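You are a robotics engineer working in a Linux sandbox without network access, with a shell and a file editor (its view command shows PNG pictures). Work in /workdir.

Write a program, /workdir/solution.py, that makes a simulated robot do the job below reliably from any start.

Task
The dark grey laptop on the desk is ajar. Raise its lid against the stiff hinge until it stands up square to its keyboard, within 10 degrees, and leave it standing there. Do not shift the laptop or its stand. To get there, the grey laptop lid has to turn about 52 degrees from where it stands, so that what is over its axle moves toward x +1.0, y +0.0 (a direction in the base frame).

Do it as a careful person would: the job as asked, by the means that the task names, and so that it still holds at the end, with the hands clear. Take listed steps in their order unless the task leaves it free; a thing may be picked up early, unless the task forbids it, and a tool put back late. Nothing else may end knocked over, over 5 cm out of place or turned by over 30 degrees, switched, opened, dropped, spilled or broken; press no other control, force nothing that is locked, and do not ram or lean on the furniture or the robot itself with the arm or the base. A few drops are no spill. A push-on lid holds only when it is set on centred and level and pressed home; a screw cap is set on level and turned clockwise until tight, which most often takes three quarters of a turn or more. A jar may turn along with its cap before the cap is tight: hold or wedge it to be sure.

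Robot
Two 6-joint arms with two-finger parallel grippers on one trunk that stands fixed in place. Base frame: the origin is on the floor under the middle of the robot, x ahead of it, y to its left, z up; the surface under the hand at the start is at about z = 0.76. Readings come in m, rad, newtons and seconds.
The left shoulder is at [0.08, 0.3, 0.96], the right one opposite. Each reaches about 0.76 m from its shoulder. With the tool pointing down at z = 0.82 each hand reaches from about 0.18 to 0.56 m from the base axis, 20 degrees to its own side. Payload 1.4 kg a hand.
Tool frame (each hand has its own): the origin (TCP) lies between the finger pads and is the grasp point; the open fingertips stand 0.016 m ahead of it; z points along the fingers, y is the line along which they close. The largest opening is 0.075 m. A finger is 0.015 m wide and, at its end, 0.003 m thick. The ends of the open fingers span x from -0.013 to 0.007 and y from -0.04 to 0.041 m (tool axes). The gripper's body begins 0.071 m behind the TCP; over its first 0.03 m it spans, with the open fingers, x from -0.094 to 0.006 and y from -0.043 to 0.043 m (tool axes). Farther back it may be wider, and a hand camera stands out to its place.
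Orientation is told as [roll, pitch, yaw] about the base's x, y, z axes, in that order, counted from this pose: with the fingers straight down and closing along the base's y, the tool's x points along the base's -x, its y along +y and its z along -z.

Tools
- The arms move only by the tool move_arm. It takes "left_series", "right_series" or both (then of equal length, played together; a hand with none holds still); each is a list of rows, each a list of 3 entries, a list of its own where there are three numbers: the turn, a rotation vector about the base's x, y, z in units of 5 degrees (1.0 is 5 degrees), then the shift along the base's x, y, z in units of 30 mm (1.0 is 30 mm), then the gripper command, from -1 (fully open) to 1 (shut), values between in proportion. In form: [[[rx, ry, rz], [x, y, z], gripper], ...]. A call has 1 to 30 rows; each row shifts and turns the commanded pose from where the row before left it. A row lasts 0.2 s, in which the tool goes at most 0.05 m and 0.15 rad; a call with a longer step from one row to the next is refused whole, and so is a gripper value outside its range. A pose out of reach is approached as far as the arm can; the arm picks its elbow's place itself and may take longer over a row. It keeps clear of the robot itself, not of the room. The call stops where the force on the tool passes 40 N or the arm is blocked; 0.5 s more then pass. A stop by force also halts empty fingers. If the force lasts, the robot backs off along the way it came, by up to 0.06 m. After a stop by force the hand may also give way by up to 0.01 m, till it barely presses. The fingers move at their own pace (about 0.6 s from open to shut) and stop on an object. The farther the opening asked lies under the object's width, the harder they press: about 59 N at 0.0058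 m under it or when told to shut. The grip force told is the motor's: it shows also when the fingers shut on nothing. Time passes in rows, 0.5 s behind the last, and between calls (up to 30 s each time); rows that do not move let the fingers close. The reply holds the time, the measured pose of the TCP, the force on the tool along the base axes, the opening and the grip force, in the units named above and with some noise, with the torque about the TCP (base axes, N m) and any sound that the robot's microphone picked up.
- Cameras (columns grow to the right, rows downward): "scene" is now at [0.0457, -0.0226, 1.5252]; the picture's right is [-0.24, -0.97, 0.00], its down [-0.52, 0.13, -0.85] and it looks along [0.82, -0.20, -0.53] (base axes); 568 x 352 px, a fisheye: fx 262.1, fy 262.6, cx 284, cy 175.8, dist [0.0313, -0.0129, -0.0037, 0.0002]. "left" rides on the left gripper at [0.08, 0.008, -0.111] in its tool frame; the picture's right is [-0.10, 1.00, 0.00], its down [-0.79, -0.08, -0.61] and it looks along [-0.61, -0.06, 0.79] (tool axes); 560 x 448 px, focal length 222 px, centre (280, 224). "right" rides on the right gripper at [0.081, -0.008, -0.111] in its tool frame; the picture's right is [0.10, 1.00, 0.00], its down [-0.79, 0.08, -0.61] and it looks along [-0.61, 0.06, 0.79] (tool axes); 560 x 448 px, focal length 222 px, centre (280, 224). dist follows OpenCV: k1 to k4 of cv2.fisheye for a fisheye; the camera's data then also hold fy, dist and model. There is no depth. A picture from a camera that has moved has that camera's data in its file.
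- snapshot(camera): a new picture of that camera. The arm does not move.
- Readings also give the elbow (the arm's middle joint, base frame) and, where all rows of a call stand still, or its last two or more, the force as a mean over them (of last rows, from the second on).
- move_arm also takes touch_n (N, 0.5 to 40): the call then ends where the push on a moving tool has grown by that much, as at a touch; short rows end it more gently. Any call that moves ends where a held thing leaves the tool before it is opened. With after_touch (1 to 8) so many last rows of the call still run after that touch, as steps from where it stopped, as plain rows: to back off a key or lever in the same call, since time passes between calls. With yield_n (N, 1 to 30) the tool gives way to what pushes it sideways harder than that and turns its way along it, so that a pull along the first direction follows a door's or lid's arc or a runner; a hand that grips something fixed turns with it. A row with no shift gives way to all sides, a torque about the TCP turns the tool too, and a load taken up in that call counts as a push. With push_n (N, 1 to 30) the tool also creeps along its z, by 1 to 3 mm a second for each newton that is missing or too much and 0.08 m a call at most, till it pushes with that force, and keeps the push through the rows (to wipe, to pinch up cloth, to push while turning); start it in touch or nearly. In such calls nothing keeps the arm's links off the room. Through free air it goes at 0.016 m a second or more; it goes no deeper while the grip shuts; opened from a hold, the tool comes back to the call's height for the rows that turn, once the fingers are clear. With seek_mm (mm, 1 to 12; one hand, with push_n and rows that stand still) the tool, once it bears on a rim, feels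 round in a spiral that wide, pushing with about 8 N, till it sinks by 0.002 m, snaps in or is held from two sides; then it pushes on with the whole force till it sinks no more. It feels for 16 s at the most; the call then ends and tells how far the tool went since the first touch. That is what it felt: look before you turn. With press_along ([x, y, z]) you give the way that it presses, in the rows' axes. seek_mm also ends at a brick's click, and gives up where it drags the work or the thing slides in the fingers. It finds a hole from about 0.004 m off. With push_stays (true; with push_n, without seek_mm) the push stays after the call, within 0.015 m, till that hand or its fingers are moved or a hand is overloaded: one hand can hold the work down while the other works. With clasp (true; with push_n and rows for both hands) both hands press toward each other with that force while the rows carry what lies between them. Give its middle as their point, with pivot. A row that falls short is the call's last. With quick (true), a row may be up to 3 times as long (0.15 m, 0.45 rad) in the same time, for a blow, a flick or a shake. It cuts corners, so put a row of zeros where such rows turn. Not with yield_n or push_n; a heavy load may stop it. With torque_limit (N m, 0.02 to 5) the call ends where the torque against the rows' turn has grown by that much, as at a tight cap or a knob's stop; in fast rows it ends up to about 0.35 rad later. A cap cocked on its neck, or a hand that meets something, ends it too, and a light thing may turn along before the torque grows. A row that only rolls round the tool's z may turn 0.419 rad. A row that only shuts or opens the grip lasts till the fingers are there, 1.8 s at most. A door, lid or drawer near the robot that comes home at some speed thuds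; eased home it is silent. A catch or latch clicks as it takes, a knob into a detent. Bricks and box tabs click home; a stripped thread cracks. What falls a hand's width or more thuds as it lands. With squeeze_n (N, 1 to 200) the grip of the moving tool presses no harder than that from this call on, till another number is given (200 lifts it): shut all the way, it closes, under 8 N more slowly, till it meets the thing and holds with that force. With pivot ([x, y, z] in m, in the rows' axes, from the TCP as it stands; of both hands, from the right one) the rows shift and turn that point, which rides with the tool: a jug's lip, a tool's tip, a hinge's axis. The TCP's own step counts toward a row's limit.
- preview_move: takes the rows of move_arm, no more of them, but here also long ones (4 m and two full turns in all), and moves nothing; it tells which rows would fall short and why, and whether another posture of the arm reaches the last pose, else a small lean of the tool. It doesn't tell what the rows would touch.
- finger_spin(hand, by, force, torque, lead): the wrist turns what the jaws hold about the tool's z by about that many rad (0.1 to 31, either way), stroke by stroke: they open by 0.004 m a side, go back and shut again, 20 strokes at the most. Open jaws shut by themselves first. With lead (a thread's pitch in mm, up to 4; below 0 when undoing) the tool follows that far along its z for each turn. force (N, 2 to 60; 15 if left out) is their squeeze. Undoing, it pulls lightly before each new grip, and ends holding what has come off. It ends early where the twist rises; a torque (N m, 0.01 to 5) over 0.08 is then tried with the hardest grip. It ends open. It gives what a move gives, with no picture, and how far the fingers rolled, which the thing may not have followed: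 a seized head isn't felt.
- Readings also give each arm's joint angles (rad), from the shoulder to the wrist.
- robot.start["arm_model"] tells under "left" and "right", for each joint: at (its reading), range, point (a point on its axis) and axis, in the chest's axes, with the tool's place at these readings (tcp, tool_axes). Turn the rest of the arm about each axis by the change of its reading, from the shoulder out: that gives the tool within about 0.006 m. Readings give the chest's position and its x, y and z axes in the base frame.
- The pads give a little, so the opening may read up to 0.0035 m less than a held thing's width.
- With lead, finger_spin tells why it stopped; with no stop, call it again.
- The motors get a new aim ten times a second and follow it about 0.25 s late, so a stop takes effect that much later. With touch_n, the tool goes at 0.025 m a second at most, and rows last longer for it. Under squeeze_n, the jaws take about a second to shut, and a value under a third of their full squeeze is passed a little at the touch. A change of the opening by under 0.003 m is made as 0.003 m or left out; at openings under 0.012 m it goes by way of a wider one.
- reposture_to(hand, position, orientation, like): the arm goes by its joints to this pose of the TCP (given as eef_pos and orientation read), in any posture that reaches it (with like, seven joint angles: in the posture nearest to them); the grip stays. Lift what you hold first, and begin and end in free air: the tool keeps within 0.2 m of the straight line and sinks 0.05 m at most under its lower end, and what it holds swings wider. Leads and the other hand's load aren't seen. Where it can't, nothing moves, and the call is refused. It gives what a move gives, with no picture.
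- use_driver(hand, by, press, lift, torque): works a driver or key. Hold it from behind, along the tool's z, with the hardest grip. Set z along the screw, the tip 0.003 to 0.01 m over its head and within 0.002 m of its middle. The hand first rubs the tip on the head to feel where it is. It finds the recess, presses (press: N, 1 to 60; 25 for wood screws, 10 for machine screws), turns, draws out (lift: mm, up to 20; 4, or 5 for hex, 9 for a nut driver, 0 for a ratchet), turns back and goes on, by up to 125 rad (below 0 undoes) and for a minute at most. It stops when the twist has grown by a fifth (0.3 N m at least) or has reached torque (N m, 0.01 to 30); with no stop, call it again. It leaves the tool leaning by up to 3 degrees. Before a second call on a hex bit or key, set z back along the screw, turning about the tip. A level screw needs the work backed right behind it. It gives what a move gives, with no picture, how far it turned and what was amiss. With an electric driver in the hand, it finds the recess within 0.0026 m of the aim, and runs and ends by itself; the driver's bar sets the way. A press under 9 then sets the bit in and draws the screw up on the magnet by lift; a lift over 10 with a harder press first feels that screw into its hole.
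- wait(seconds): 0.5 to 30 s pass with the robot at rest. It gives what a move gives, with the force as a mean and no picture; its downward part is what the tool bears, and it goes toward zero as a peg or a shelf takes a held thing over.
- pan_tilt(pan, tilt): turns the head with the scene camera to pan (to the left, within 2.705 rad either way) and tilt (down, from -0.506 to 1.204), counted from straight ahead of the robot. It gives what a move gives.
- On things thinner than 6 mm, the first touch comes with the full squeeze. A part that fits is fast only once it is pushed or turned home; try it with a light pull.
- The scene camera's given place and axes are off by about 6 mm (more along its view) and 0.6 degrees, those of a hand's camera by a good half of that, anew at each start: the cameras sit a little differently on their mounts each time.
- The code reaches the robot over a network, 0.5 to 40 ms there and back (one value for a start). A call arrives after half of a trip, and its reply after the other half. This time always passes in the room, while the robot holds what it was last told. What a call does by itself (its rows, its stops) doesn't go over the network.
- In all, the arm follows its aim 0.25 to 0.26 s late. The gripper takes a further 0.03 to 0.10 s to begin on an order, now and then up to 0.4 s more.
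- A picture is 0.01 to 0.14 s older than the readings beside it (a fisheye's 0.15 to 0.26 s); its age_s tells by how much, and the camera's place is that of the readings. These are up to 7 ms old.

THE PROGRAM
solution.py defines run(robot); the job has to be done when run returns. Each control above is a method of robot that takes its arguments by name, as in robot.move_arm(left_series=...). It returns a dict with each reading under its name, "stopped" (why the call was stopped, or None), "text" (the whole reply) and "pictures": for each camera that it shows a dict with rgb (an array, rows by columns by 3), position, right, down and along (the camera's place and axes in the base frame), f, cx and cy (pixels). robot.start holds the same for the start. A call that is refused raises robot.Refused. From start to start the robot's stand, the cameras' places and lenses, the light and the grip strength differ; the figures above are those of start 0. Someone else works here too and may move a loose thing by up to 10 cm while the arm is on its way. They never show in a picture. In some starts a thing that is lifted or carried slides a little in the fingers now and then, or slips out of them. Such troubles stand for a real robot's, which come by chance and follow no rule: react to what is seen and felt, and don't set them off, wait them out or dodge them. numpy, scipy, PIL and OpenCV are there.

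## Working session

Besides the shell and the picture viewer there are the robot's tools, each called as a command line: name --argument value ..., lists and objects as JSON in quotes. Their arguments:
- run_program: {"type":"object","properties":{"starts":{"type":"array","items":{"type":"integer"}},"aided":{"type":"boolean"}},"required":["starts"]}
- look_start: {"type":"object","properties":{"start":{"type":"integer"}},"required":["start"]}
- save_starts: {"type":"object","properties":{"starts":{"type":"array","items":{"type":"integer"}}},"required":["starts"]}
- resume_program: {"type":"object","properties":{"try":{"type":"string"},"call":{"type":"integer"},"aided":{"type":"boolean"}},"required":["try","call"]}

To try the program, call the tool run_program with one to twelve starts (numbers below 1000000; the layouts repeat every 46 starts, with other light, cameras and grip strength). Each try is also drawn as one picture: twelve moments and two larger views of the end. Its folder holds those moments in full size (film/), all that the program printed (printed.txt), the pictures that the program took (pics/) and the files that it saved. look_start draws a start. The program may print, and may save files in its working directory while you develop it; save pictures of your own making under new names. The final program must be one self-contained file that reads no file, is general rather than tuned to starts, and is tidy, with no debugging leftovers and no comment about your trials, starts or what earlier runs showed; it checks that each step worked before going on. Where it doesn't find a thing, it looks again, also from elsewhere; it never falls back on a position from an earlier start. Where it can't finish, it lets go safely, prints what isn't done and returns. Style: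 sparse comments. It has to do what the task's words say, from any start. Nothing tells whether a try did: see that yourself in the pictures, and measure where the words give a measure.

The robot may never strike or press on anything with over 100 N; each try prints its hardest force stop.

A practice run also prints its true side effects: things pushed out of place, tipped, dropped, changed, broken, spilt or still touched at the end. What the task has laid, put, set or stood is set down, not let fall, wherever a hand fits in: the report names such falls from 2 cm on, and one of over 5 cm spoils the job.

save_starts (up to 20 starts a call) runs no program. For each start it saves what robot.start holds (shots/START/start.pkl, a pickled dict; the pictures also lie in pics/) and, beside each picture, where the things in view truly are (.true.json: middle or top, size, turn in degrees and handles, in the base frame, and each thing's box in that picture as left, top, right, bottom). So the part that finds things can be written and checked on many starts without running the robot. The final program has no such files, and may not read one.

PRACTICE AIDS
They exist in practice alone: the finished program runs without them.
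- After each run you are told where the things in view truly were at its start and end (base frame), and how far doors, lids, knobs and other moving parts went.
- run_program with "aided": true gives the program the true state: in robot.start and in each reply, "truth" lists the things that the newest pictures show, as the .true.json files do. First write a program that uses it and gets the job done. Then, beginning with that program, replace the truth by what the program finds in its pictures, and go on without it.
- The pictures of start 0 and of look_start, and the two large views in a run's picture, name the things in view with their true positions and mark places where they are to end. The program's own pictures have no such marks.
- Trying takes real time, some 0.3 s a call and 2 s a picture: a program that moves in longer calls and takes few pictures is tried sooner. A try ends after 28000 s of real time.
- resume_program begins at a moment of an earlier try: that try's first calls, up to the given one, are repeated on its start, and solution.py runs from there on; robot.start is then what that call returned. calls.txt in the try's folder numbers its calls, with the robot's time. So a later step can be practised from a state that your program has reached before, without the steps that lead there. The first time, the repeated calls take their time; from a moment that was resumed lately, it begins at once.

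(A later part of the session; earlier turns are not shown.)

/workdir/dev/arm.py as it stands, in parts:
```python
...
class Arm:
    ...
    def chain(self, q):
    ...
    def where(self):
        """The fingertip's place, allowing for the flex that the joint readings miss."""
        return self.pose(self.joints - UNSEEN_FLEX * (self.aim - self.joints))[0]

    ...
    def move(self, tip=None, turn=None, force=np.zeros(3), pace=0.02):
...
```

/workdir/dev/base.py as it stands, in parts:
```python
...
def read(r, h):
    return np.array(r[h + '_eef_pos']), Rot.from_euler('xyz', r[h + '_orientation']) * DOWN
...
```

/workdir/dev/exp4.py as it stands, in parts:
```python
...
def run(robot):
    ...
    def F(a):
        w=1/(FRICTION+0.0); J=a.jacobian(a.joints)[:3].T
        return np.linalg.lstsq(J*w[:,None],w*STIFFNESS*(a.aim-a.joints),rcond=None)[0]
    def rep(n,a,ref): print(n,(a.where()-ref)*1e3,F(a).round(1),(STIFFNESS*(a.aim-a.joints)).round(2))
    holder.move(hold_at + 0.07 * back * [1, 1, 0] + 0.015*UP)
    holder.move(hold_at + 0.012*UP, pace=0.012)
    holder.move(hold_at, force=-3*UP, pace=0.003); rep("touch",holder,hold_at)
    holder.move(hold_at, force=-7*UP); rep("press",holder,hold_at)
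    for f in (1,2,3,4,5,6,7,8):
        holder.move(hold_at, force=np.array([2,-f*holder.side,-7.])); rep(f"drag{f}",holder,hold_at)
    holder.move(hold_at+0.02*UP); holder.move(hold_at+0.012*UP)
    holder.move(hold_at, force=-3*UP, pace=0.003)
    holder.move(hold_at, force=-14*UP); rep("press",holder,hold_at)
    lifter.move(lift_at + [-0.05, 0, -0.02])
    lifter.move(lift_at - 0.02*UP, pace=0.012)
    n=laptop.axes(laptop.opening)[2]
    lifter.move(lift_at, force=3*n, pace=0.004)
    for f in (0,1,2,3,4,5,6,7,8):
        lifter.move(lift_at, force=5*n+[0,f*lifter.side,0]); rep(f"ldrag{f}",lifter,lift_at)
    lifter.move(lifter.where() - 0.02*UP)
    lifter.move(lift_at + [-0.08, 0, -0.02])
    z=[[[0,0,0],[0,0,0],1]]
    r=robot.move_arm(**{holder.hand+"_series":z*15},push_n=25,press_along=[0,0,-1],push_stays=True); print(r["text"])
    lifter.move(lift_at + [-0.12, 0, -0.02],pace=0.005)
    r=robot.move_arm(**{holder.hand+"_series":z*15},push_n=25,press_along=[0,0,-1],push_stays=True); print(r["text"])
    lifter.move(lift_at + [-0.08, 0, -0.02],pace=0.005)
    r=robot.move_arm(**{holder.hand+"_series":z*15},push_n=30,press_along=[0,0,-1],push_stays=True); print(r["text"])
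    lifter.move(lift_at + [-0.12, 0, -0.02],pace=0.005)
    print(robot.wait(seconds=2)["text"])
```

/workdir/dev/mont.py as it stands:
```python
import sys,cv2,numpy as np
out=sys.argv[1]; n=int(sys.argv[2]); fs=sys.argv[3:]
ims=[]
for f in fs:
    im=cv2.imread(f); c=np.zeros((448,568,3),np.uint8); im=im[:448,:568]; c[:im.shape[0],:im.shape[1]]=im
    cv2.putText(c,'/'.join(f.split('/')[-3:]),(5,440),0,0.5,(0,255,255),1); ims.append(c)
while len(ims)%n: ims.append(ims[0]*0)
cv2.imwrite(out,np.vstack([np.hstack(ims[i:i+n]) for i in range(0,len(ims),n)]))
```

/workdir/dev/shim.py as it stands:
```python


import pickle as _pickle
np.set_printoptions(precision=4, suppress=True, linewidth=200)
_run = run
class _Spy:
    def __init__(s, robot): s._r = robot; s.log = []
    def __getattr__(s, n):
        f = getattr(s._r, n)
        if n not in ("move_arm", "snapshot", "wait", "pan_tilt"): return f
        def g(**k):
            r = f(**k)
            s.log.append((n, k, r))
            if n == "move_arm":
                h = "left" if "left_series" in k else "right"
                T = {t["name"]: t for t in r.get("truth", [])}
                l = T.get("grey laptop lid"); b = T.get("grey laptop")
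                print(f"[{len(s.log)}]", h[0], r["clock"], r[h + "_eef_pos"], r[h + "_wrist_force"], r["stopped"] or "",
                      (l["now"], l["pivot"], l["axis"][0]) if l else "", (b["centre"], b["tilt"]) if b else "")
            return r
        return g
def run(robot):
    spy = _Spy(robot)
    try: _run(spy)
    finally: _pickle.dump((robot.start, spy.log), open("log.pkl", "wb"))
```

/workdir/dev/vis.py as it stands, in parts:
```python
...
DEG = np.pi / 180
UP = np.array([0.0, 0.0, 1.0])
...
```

```bash
cd /workdir; cat $(ls -d runs/* | tail -1)/printed.txt | cut -c1-260
```

```text
[4] l 3.9 [0.3966, 0.3002, 0.964] [-3.9, 0.7, -2.4]  (38.0, [0.811, -0.059, 0.87], 0.03) ([0.738, -0.057, 0.827], 23)
[5] r 5.3 [0.397, -0.3024, 0.9616] [-0.7, 0.4, -1.6]  (38.0, [0.811, -0.059, 0.87], 0.03) ([0.738, -0.057, 0.827], 23)
[6] l 9.8 [0.5647, 0.0949, 0.919] [-6.6, 2.1, 2.8]  (38.0, [0.811, -0.059, 0.87], 0.03) ([0.738, -0.057, 0.827], 23)
[7] r 13.8 [0.5197, -0.1024, 0.9556] [-3.9, -2.0, 3.7]  (38.0, [0.811, -0.059, 0.87], 0.03) ([0.738, -0.057, 0.827], 23)
[8] l 15.4 [0.6117, 0.0698, 0.8488] [-3.6, 1.9, 1.9]  (38.0, [0.811, -0.059, 0.87], 0.03) ([0.738, -0.057, 0.827], 23)
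[9] l 17.2 [0.6685, 0.0388, 0.8478] [-5.6, 2.5, 2.1]  (38.0, [0.811, -0.059, 0.87], 0.03) ([0.738, -0.057, 0.827], 23)
[10] l 18.7 [0.6657, 0.0377, 0.8332] [-6.1, 3.4, 6.2]  (38.0, [0.81, -0.059, 0.87], 0.04) ([0.738, -0.057, 0.827], 23)
touch [-1.5551  0.5437  0.7147] [ 6.4 -2.3 -5.6] [-0.23  3.34  0.84  0.47 -0.14  0.09]
[11] l 19.9 [0.6646, 0.0375, 0.8304] [-0.9, 1.2, 8.8]  (37.9, [0.81, -0.059, 0.87], 0.04) ([0.738, -0.057, 0.827], 23)
press [-1.5093 -0.4823  0.1703] [ 3.7 -1.2 -9.1] [-0.23  5.66  3.27  1.62 -0.16  0.25]
[12] l 20.8 [0.6656, 0.0378, 0.8318] [-5.8, 3.5, 7.2]  (37.9, [0.81, -0.059, 0.87], 0.04) ([0.738, -0.057, 0.827], 23)
drag1 [-1.3583  0.8253  0.1395] [ 6.1 -2.7 -8.3] [-0.02  4.44  1.76  1.16 -0.28  0.17]
[13] l 21.6 [0.6646, 0.0362, 0.8318] [-4.4, 3.6, 7.9]  (37.9, [0.81, -0.059, 0.87], 0.04) ([0.738, -0.057, 0.827], 23)
drag2 [-1.3544 -1.3624  1.6432] [ 5.8 -3.6 -8.5] [ 0.62  4.64  2.08  1.15 -0.46  0.19]
[14] l 22.3 [0.6643, 0.0351, 0.832] [-6.4, 5.2, 7.2]  (37.9, [0.81, -0.059, 0.87], 0.04) ([0.738, -0.057, 0.827], 23)
drag3 [-1.8143 -2.2159  1.536 ] [ 6.6 -4.9 -8.9] [ 1.11  4.58  1.95  1.1  -0.65  0.18]
[15] l 23.0 [0.6644, 0.0343, 0.8324] [-2.8, 4.1, 8.1]  (37.8, [0.81, -0.059, 0.87], 0.04) ([0.738, -0.057, 0.827], 23)
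drag4 [-1.5255 -2.2935  1.8119] [ 6.2 -5.7 -8.6] [ 1.76  4.52  1.99  1.02 -0.82  0.17]
[16] l 23.8 [0.6638, 0.0321, 0.8321] [-5.2, 5.5, 8.3]  (37.8, [0.81, -0.059, 0.87], 0.04) ([0.738, -0.057, 0.827], 23)
drag5 [-2.067  -3.8347  0.8674] [ 5.1 -6.2 -8.1] [ 2.33  4.29  1.86  0.99 -0.94  0.2 ]
[17] l 24.6 [0.6604, 0.0231, 0.8317] [-1.4, 3.0, 7.1]  (37.8, [0.81, -0.059, 0.87], 0.03) ([0.738, -0.057, 0.827], 23)
drag6 [ -5.9999 -13.2146   0.6478] [ 4.2 -5.8 -7.3] [ 2.42  4.39  1.73  0.9  -0.84  0.17]
[18] l 25.4 [0.6571, 0.0162, 0.8306] [-4.3, 6.6, 7.3]  (37.7, [0.81, -0.06, 0.87], 0.03) ([0.738, -0.057, 0.827], 23)
drag7 [ -9.6154 -21.1221  -1.3863] [ 2.7 -5.2 -6.2] [ 2.6   4.17  1.77  0.8  -0.77  0.18]
[19] l 26.1 [0.6525, 0.005, 0.8292] [-1.3, 5.0, 6.5]  (37.7, [0.81, -0.06, 0.87], 0.03) ([0.738, -0.058, 0.827], 23)
drag8 [-14.4054 -32.3601  -2.2776] [ 3.8 -5.7 -6.6] [ 2.29  3.87  1.72  0.79 -0.75  0.13]
[20] l 27.9 [0.6663, 0.0356, 0.8488] [1.9, -1.3, -3.4]  (37.7, [0.81, -0.06, 0.87], 0.03) ([0.738, -0.058, 0.827], 23)
[21] l 28.6 [0.6679, 0.0336, 0.852] [-2.7, 1.6, 2.3]  (37.7, [0.81, -0.06, 0.87], 0.03) ([0.738, -0.058, 0.827], 23)
[22] l 30.2 [0.6643, 0.0356, 0.8319] [-4.0, 1.2, 6.9]  (37.6, [0.811, -0.06, 0.87], 0.04) ([0.739, -0.058, 0.827], 23)
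[23] l 32.0 [0.6608, 0.0335, 0.8232] [0.1, -1.2, 14.4]  (37.6, [0.811, -0.06, 0.87], 0.04) ([0.739, -0.058, 0.827], 23)
press [-3.9378 -5.7114 -1.7163] [  3.6  -0.6 -16.1] [-0.63 10.09  6.36  3.22 -0.16  0.54]
[24] r 33.3 [0.5801, -0.0611, 0.9448] [-5.5, -3.0, 3.4]  (37.5, [0.811, -0.06, 0.87], 0.04) ([0.739, -0.058, 0.827], 23)
[25] r 34.9 [0.6282, -0.0628, 0.9459] [-4.2, -0.8, 2.6]  (37.5, [0.811, -0.06, 0.87], 0.04) ([0.739, -0.058, 0.827], 23)
[26] r 36.5 [0.6295, -0.0639, 0.967] [1.1, 1.8, -6.4]  (37.5, [0.811, -0.06, 0.87], 0.04) ([0.739, -0.058, 0.827], 23)
[27] r 37.2 [0.6296, -0.0644, 0.9686] [1.6, 1.2, -9.0]  (37.5, [0.811, -0.06, 0.87], 0.04) ([0.739, -0.058, 0.827], 23)
ldrag0 [ 0.7933 -1.2408  0.1149] [4.  1.3 4.3] [-0.22 -4.58 -2.72 -1.1   0.13  0.22]
[28] r 38.0 [0.6302, -0.0652, 0.9676] [-0.6, 1.7, -5.3]  (37.5, [0.811, -0.06, 0.87], 0.04) ([0.739, -0.058, 0.827], 23)
ldrag1 [ 0.9068 -1.2373  0.0858] [ 1.9 -0.9  3.9] [-1.07 -3.98 -2.1  -0.98  0.31  0.12]
[29] r 38.7 [0.6303, -0.0659, 0.9677] [-0.7, 4.4, -6.2]  (37.5, [0.811, -0.06, 0.87], 0.04) ([0.739, -0.058, 0.827], 23)
ldrag2 [ 1.0421 -2.1651 -0.3139] [ 2.7 -1.5  3.8] [-1.53 -3.97 -2.1  -0.97  0.48  0.08]
[30] r 39.5 [0.6304, -0.0672, 0.9673] [-4.0, 2.8, -3.5]  (37.5, [0.811, -0.06, 0.87], 0.04) ([0.739, -0.058, 0.827], 23)
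ldrag3 [ 1.3348 -2.8254 -0.3589] [ 2.8 -2.4  3.8] [-2.06 -3.96 -2.02 -0.96  0.64  0.06]
[31] r 40.2 [0.6319, -0.0697, 0.9673] [-1.0, 3.7, -6.0]  (37.5, [0.811, -0.06, 0.87], 0.04) ([0.739, -0.058, 0.827], 23)
ldrag4 [ 2.4146 -4.9063  0.3491] [ 1.2 -3.6  3.9] [-2.68 -3.87 -1.94 -0.95  0.67  0.03]
[32] r 41.0 [0.6335, -0.0738, 0.9666] [-0.9, 4.4, -6.5]  (37.5, [0.811, -0.06, 0.87], 0.04) ([0.739, -0.058, 0.827], 23)
ldrag5 [ 4.2511 -9.5091 -0.7948] [ 1.5 -3.9  3.8] [-2.81 -3.93 -1.86 -0.96  0.78 -0.01]
[33] r 41.7 [0.6366, -0.0821, 0.9661] [-0.5, 4.1, -6.0]  (37.6, [0.811, -0.06, 0.87], 0.03) ([0.739, -0.058, 0.827], 23)
ldrag6 [  7.4489 -18.6239  -1.3015] [ 2.7 -3.4  3.7] [-2.63 -3.84 -1.94 -0.95  0.79  0.02]
[34] r 42.4 [0.6399, -0.0909, 0.9652] [4.5, 6.5, -8.3]  (37.6, [0.811, -0.061, 0.87], 0.03) ([0.739, -0.058, 0.827], 23)
ldrag7 [ 10.7404 -28.5409  -2.5892] [ 2.8 -3.1  3.7] [-2.53 -3.83 -2.02 -0.95  0.73  0.02]
[35] r 43.2 [0.6431, -0.0996, 0.9642] [0.0, 4.3, -6.7]  (37.6, [0.811, -0.061, 0.87], 0.03) ([0.739, -0.058, 0.827], 23)
ldrag8 [ 13.8633 -37.4382  -3.2265] [ 2.3 -3.3  3.8] [-2.42 -3.82 -1.94 -0.96  0.72  0.01]
[36] r 44.8 [0.6416, -0.1012, 0.9436] [-5.7, -0.8, 3.1]  (37.6, [0.811, -0.061, 0.87], 0.03) ([0.739, -0.058, 0.827], 23)
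[37] r 46.5 [0.5496, -0.0621, 0.941] [3.3, 0.1, -2.0]  (37.5, [0.811, -0.061, 0.87], 0.03) ([0.739, -0.058, 0.827], 23)
[38] l 50.1 [0.6755, 0.0292, 0.819] [-7.8, 2.9, 21.4]  (36.9, [0.825, -0.07, 0.87], 0.08) ([0.752, -0.064, 0.827], 23)
clock: 50.1
left_eef_pos: [0.6755, 0.0292, 0.819]
left_orientation: [1.156, 0.014, -2.082]
left_wrist_force: [-7.8, 2.9, 21.4]
left_mean force: [-9.33, 3.31, 21.09]
left_still pressing with: 25
left_ft_torque: [0.0, -0.03, 0.09]
left_grip_width: 0.0
left_gripper_force: 40.8
left_joint angles: [0.473, 1.11, 0.0, 1.398, -0.522, 1.541, -1.599]
left_elbow: [0.2881, 0.183, 1.0771]
right_eef_pos: [0.5495, -0.0619, 0.9409]
right_orientation: [1.613, 0.002, -1.34]
right_wrist_force: [2.7, 0.4, -3.0]
right_mean force: [2.9, 0.66, -2.82]
right_ft_torque: [0.0, 0.07, 0.04]
right_grip_width: 0.0751
right_gripper_force: 0.0
right_joint angles: [0.436, 0.714, 0.0, 2.234, -1.421, 1.777, 1.564]
right_elbow: [0.2351, -0.2191, 1.1601]
left joints allow a turn about the tool's z of: [0.524, -3.665]
chest position: [-0.0006, -0.0001, 0.9599]
chest axes: [[1.0, 0.0, 0.0006], [0.0, 1.0, 0.0], [-0.0006, 0.0, 1.0]]
head pan, tilt: [-0.002, 0.723]
[39] r 52.4 [0.5094, -0.0634, 0.9409] [1.9, 0.4, -3.6]  (36.6, [0.828, -0.073, 0.87], 0.09) ([0.756, -0.066, 0.827], 23)
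[40] l 56.4 [0.6929, 0.0258, 0.829] [-8.0, 2.4, 7.2] stopped in row 15 (left hand): the arm was blocked (hand on something outside); the commanded pose is now the measured one (35.8, [0.839, -0.081, 0.87], 0.13) ([0.768, -0.072, 0.827], 23)
clock: 56.4
left_eef_pos: [0.6929, 0.0258, 0.829]
left_orientation: [1.309, 0.054, -2.066]
left_wrist_force: [-8.0, 2.4, 7.2]
left_mean force: [-9.44, 3.2, 22.63]
left_ft_torque: [0.0, -0.34, 0.09]
left_grip_width: 0.0
left_gripper_force: 40.3
left_joint angles: [0.469, 1.201, 0.0, 1.333, -0.702, 1.56, -1.63]
left_elbow: [0.297, 0.1791, 1.0561]
right_eef_pos: [0.5093, -0.0637, 0.9401]
right_orientation: [1.601, 0.002, -1.337]
right_wrist_force: [1.6, -0.6, -0.5]
right_mean force: [2.36, 0.43, -3.22]
right_ft_torque: [0.03, -0.04, 0.04]
right_grip_width: 0.0751
right_gripper_force: 0.0
right_joint angles: [0.48, 0.646, 0.0, 2.4, -1.506, 1.819, 1.566]
right_elbow: [0.2191, -0.217, 1.171]
left joints allow a turn about the tool's z of: [0.349, -3.665]
chest position: [0.0001, -0.0001, 0.96]
chest axes: [[1.0, 0.0001, -0.0001], [-0.0001, 1.0, 0.0], [0.0001, 0.0, 1.0]]
head pan, tilt: [-0.002, 0.723]
stops so far: 1
stopped in row 15 (left hand): the arm was blocked (hand on something outside); the commanded pose is now the measured one
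[41] r 58.6 [0.5518, -0.0626, 0.9386] [-4.8, -2.7, 3.7]  (35.7, [0.839, -0.081, 0.87], 0.13) ([0.768, -0.072, 0.827], 23)
[42] l 62.1 [0.7124, 0.0142, 0.8302] [-8.8, 3.7, 9.6]  (35.5, [0.843, -0.084, 0.87], 0.15) ([0.771, -0.073, 0.827], 23)
clock: 62.1
left_eef_pos: [0.7124, 0.0142, 0.8302]
left_orientation: [1.503, 0.066, -2.058]
left_wrist_force: [-8.8, 3.7, 9.6]
left_mean force: [-10.93, 5.25, 9.52]
left_still pressing with: 30
left_ft_torque: [-0.06, -0.11, 0.03]
left_grip_width: 0.0
left_gripper_force: 40.9
left_joint angles: [0.473, 1.386, 0.0, 1.136, -0.885, 1.56, -1.637]
left_elbow: [0.3089, 0.1729, 1.008]
right_eef_pos: [0.5521, -0.0626, 0.939]
right_orientation: [1.606, 0.0, -1.339]
right_wrist_force: [-2.6, -0.5, 2.5]
right_mean force: [-3.09, -0.65, 2.28]
right_ft_torque: [0.02, -0.03, -0.03]
right_grip_width: 0.0751
right_gripper_force: 0.0
right_joint angles: [0.431, 0.717, 0.0, 2.225, -1.407, 1.77, 1.564]
right_elbow: [0.236, -0.2191, 1.1591]
left joints allow a turn about the tool's z of: [0.349, -3.665]
chest position: [-0.0002, -0.0001, 0.96]
chest axes: [[1.0, 0.0, 0.0003], [0.0, 1.0, 0.0], [-0.0003, 0.0, 1.0]]
head pan, tilt: [-0.002, 0.723]
stops so far: 1
[43] r 64.3 [0.5109, -0.0639, 0.9347] [3.2, 0.4, -2.5]  (35.4, [0.844, -0.085, 0.87], 0.16) ([0.773, -0.074, 0.827], 23)
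clock: 66.8
left_eef_pos: [0.7149, 0.0132, 0.829]
left_orientation: [1.545, 0.072, -2.053]
left_wrist_force: [-7.8, 3.6, 9.9]
left_mean force: [-7.56, 3.52, 10.74]
left_still pressing with: 30
left_ft_torque: [-0.01, -0.04, 0.03]
left_grip_width: 0.0
left_gripper_force: 40.3
left_joint angles: [0.473, 1.433, 0.0, 1.087, -0.922, 1.562, -1.644]
left_elbow: [0.311, 0.1718, 0.9959]
right_eef_pos: [0.5109, -0.0639, 0.9347]
right_orientation: [1.595, -0.002, -1.335]
right_wrist_force: [2.3, 0.7, -3.0]
right_mean force: [2.43, 0.42, -3.02]
right_ft_torque: [0.02, 0.07, 0.02]
right_grip_width: 0.0751
right_gripper_force: 0.0
right_joint angles: [0.476, 0.665, 0.0, 2.395, -1.513, 1.812, 1.564]
right_elbow: [0.222, -0.2158, 1.168]
chest position: [-0.0002, -0.0001, 0.96]
chest axes: [[1.0, 0.0, 0.0003], [0.0, 1.0, 0.0], [-0.0003, 0.0, 1.0]]
head pan, tilt: [-0.002, 0.723]
stops so far: 1
```

```bash
cd /workdir; python3 - <<'EOF'
s=open('dev/exp4.py').read()
s=s[:s.index('    for f in (1,2,3,4,5,6,7,8)')]
s+='''
    holder.move(hold_at, force=-14*UP); rep("press",holder,hold_at)
    for P in np.arange(15,34,1.0):
        holder.move(hold_at, force=np.array([0,0,-P])); rep(f"P{P}",holder,hold_at)
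        if P%4==0:
            lifter.move(lifter.where()+0.01*UP,pace=0.001)
    for f in np.arange(2,25,1.9):
        holder.move(hold_at, force=np.array([-f,0.4*f*holder.side,-P])); rep(f"pull{f}",holder,hold_at)
'''
open('dev/exp5.py','w').write(s)
EOF
cat dev/vis.py dev/arm.py dev/exp5.py dev/shim.py > solution.py; python3 -c "import solution"
```

```text
(no output)
```

run_program --starts '[1]' --aided true

```text
start 1: the program crashed; ended at 28 s after 17 calls; force stops 0; side effects: grey laptop is still touched; picture: runs/014_start1/film.png
truly, at the start (base frame, m): grey laptop lid middle [0.718, -0.056, 0.898], turned to 38.0 degrees (shut 0.0, open 100.0); mouse pad middle [0.578, -0.378, 0.762], turned -98.0 degrees; computer mouse middle [0.615, -0.417, 0.781], turned -100.0 degrees; fineliner pen middle [0.666, 0.314, 0.844], turned 179.0 degrees; fineliner pen middle [0.671, 0.298, 0.841], turned -145.0 degrees; fineliner pen middle [0.671, 0.332, 0.847], turned 143.0 degrees; fineliner pen middle [0.685, 0.286, 0.85], turned -109.0 degrees; pen cup middle [0.695, 0.314, 0.807], turned -90.0 degrees; fineliner pen middle [0.719, 0.331, 0.844], turned 35.0 degrees; fineliner pen middle [0.725, 0.314, 0.847], turned -1.0 degrees; headset middle [0.731, 0.53, 0.781], turned -80.0 degrees; grey laptop power key middle [0.792, -0.211, 0.86], slid to -0.0 (shut 0.0, open 0.002); notepad middle [0.782, 0.19, 0.763], turned -96.0 degrees; grey laptop middle [0.738, -0.057, 0.827], turned -92.0 degrees; laptop stand middle [0.728, -0.056, 0.809], turned -92.0 degrees; round speaker middle [0.805, 0.385, 0.78], turned -90.0 degrees
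truly, at the end (base frame, m): grey laptop lid middle [0.718, -0.056, 0.897], turned to 37.7 degrees (shut 0.0, open 100.0); grey laptop middle [0.738, -0.057, 0.827], turned -92.0 degrees; laptop stand middle [0.728, -0.056, 0.809], turned -92.0 degrees; laptop charging plug middle [0.83, 0.088, 0.882], turned -92.0 degrees; notepad middle [0.782, 0.19, 0.763], turned -96.0 degrees; fineliner pen middle [0.685, 0.286, 0.85], turned -109.0 degrees; fineliner pen middle [0.671, 0.298, 0.841], turned -145.0 degrees; fineliner pen middle [0.666, 0.314, 0.844], turned 179.0 degrees; pen cup middle [0.695, 0.314, 0.807], turned -90.0 degrees; fineliner pen middle [0.725, 0.314, 0.847], turned -1.0 degrees; network plug middle [0.82, -0.187, 0.883], turned -92.0 degrees; fineliner pen middle [0.671, 0.332, 0.847], turned 143.0 degrees; grey laptop power key middle [0.791, -0.211, 0.859], slid to -0.0 (shut 0.0, open 0.002); fineliner pen middle [0.719, 0.331, 0.844], turned 35.0 degrees; mouse pad middle [0.578, -0.378, 0.762], turned -98.0 degrees; computer mouse middle [0.615, -0.417, 0.781], turned -100.0 degrees
truly, parts that move: grey laptop lid turns from 0 (shut) to 100 (open) degrees: 38 at the start, 37.7 to 38 on the way, 37.7 at the end; grey laptop power key slides from 0 (shut) to 2 (open) mm: -0 at the start, -0 to -0 on the way, -0 at the end
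37.9, [0.81, -0.059, 0.87], 0.04) ([0.738, -0.057, 0.827], 23)
press [-1.6547 -0.4115  0.6545] [ 4.1 -1.4 -9.2] [-0.23  5.82  3.27  1.58 -0.16  0.27]
[12] l 21.2 [0.6625, 0.0374, 0.8242] [-1.6, 0.0, 17.3]  (37.9, [0.81, -0.059, 0.87], 0.04) ([0.738, -0.057, 0.827], 23)
press [-2.0544 -1.1808 -1.5227] [  2.3  -0.6 -15.6] [-0.23 10.09  6.36  3.22 -0.23  0.56]
[13] l 22.0 [0.6611, 0.038, 0.8213] [-1.7, 1.6, 17.3]  (37.9, [0.81, -0.059, 0.87], 0.04) ([0.738, -0.057, 0.827], 23)
P15.0 [-3.3396 -0.5216 -3.5329] [  2.7  -0.7 -16.8] [-0.23 10.77  6.32  3.46 -0.24  0.61]
[14] l 22.7 [0.6612, 0.0379, 0.8208] [-4.3, 1.8, 19.1]  (37.8, [0.81, -0.059, 0.87], 0.04) ([0.738, -0.057, 0.827], 23)
P16.0 [-2.6379 -0.8569 -3.1421] [  2.2  -0.5 -17.5] [-0.23 11.29  7.09  3.68 -0.26  0.65]
[15] r 25.5 [0.5198, -0.102, 0.9626] [0.9, 0.2, -3.0]  (37.8, [0.81, -0.059, 0.87], 0.04) ([0.738, -0.057, 0.827], 23)
[16] l 26.2 [0.6606, 0.0378, 0.8196] [-6.5, 2.2, 21.1]  (37.8, [0.81, -0.059, 0.87], 0.04) ([0.738, -0.057, 0.827], 23)
P17.0 [-3.3389 -1.4209 -4.3996] [  3.2  -0.9 -19. ] [-0.39 11.9   7.78  3.81 -0.3   0.69]
[17] l 27.5 [0.6668, 0.0379, 0.8379] [-6.7, 3.1, 4.3] stopped in row 1 (left hand): the arm was blocked (hand on something outside); the commanded pose is now the measured one (37.7, [0.81, -0.059, 0.87], 0.04) ([0.738, -0.057, 0.827], 23)
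Traceback (most recent call last):
  File "solution.py", line 343, in run
    try: _run(spy)
         ~~~~^^^^^
  File "solution.py", line 315, in run
    holder.move(hold_at, force=np.array([0,0,-P])); rep(f"P{P}",holder,hold_at)
    ~~~~~~~~~~~^^^^^^^^^^^^^^^^^^^^^^^^^^^^^^^^^^^
  File "solution.py", line 258, in move
    self.follow([(at + s * shift, Rot.from_rotvec(s * spin) * facing, self.force + s * (force - self.force))
    ~~~~~~~~~~~^^^^^^^^^^^^^^^^^^^^^^^^^^^^^^^^^^^^^^^^^^^^^^^^^^^^^^^^^^^^^^^^^^^^^^^^^^^^^^^^^^^^^^^^^^^^^
  File "solution.py", line 249, in follow
    raise Trouble(f"the {self.hand} arm was stopped: {self.reading['stopped']}")
<run_path>.Trouble: the left arm was stopped: stopped in row 1 (left hand): the arm was blocked (hand on something outside); the commanded pose is now the measured one
```

```bash
cd /workdir; cat $(ls -d runs/* | tail -1)/printed.txt | cut -c1-200 | grep -E "^(P|pull|press)"
```

```text
press [-1.6547 -0.4115  0.6545] [ 4.1 -1.4 -9.2] [-0.23  5.82  3.27  1.58 -0.16  0.27]
press [-2.0544 -1.1808 -1.5227] [  2.3  -0.6 -15.6] [-0.23 10.09  6.36  3.22 -0.23  0.56]
P15.0 [-3.3396 -0.5216 -3.5329] [  2.7  -0.7 -16.8] [-0.23 10.77  6.32  3.46 -0.24  0.61]
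P16.0 [-2.6379 -0.8569 -3.1421] [  2.2  -0.5 -17.5] [-0.23 11.29  7.09  3.68 -0.26  0.65]
P17.0 [-3.3389 -1.4209 -4.3996] [  3.2  -0.9 -19. ] [-0.39 11.9   7.78  3.81 -0.3   0.69]
```

```bash
cd /workdir; cat > dev/lag.py <<'EOF'
import sys,pickle,types,glob,numpy as np
exec(open('/workdir/dev/vis.py').read()+open('/workdir/dev/arm.py').read())
np.set_printoptions(precision=3,suppress=True,linewidth=200)
for d in sys.argv[1:]:
    try:S,L=pickle.load(open(d+'/log.pkl','rb'))
    except Exception as e: print(d,e); continue
    R=types.SimpleNamespace(start=S)
    for h in('left','right'):
        a=Arm(R,h); p,t=a.chain(a.home)[:2]; best=(0,); prev=None
        for n,k,r in L:
            if n!='move_arm' or h+'_series' not in k or 'push_n' in k: continue
            for w,s,g in k[h+'_series']: p=p+np.array(s)*.03; t=Rot.from_rotvec(np.array(w)*5*DEG)*t
            if r['stopped']:
                m,mt=a.chain(a.joints)[:2]; print(d,h,'BLOCK vs prev pose lag %.3f rot %.3f'%(np.linalg.norm(p-m),(t*mt.inv()).magnitude()),p-m,'prev',prev,r['stopped'][:50])
                a.reading=r; p,t=a.chain(a.joints)[:2]; continue
            a.reading=r; m,mt=a.chain(a.joints)[:2]
            prev=(round(float(np.linalg.norm(p-m)),3),round(float((t*mt.inv()).magnitude()),3),round(float(np.linalg.norm(r[h+'_wrist_force'])),1))
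            best=max(best,prev)
        print(d,h,'max ok',best)
EOF
python3 dev/lag.py runs/008* runs/014* runs/012_start{2,3,10}
```

```text
runs/008_start1 left BLOCK vs prev pose lag 0.240 rot 0.700 [-0.169  0.067 -0.157] prev (0.206, 0.598, 23.0) stopped in row 4 (left hand): the arm was blocked 
runs/008_start1 left max ok (0.206, 0.598, 23.0)
runs/008_start1 right max ok (0,)
runs/014_start1 left BLOCK vs prev pose lag 0.242 rot 0.676 [-0.135  0.065 -0.19 ] prev (0.229, 0.636, 22.2) stopped in row 1 (left hand): the arm was blocked 
runs/014_start1 left max ok (0.229, 0.636, 22.2)
runs/014_start1 right max ok (0.006, 0.015, 4.5)
runs/012_start2 left max ok (0.201, 0.589, 18.2)
runs/012_start2 right max ok (0.243, 0.735, 16.8)
runs/012_start3 left BLOCK vs prev pose lag 0.269 rot 0.771 [-0.058  0.03   0.261] prev (0.228, 0.711, 19.6) stopped in row 6 (left hand): the arm was blocked 
runs/012_start3 left max ok (0.228, 0.711, 19.6)
runs/012_start3 right max ok (0.205, 0.577, 21.1)
runs/012_start10 left max ok (0.209, 0.599, 19.6)
runs/012_start10 right max ok (0.212, 0.682, 14.5)
```

```bash
cd /workdir; python3 - <<'EOF'
import cv2,numpy as np
def crop(f,x,y,r=45):
    im=cv2.copyMakeBorder(cv2.imread(f),50,50,50,50,0)[y+50-r:y+50+r,x+50-r:x+50+r]
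    im=(255*(im/255.)**0.55).astype(np.uint8)
    return cv2.resize(im,(540,540),interpolation=cv2.INTER_CUBIC)
ims=[crop('runs/012_start4/pics/009_left.png',207,152),crop('runs/012_start2/pics/020_right.png',35,300),crop('runs/012_start0/pics/020_left.png',525,305),crop('runs/007_start1/pics/021_left.png',203,262),crop('runs/012_start10/pics/020_right.png',35,302),crop('runs/007_start1/pics/010_left.png',203,163)]
cv2.imwrite('/tmp/m.png',np.vstack([np.hstack(ims[:3]),np.hstack(ims[3:])]))
EOF
ls runs/009_start0/pics/*.png; python3 dev/mont.py /tmp/m2.png 3 $(ls runs/009_start0/pics/*.png | tail -6)
```

```text
runs/009_start0/pics/000_left.png
runs/009_start0/pics/000_right.png
runs/009_start0/pics/000_scene.png
runs/009_start0/pics/012_right.png
runs/009_start0/pics/028_right.png
runs/009_start0/pics/058_right.png
runs/009_start0/pics/090_right.png
runs/009_start0/pics/120_right.png
runs/009_start0/pics/149_right.png
runs/009_start0/pics/177_right.png
runs/009_start0/pics/181_right.png
```

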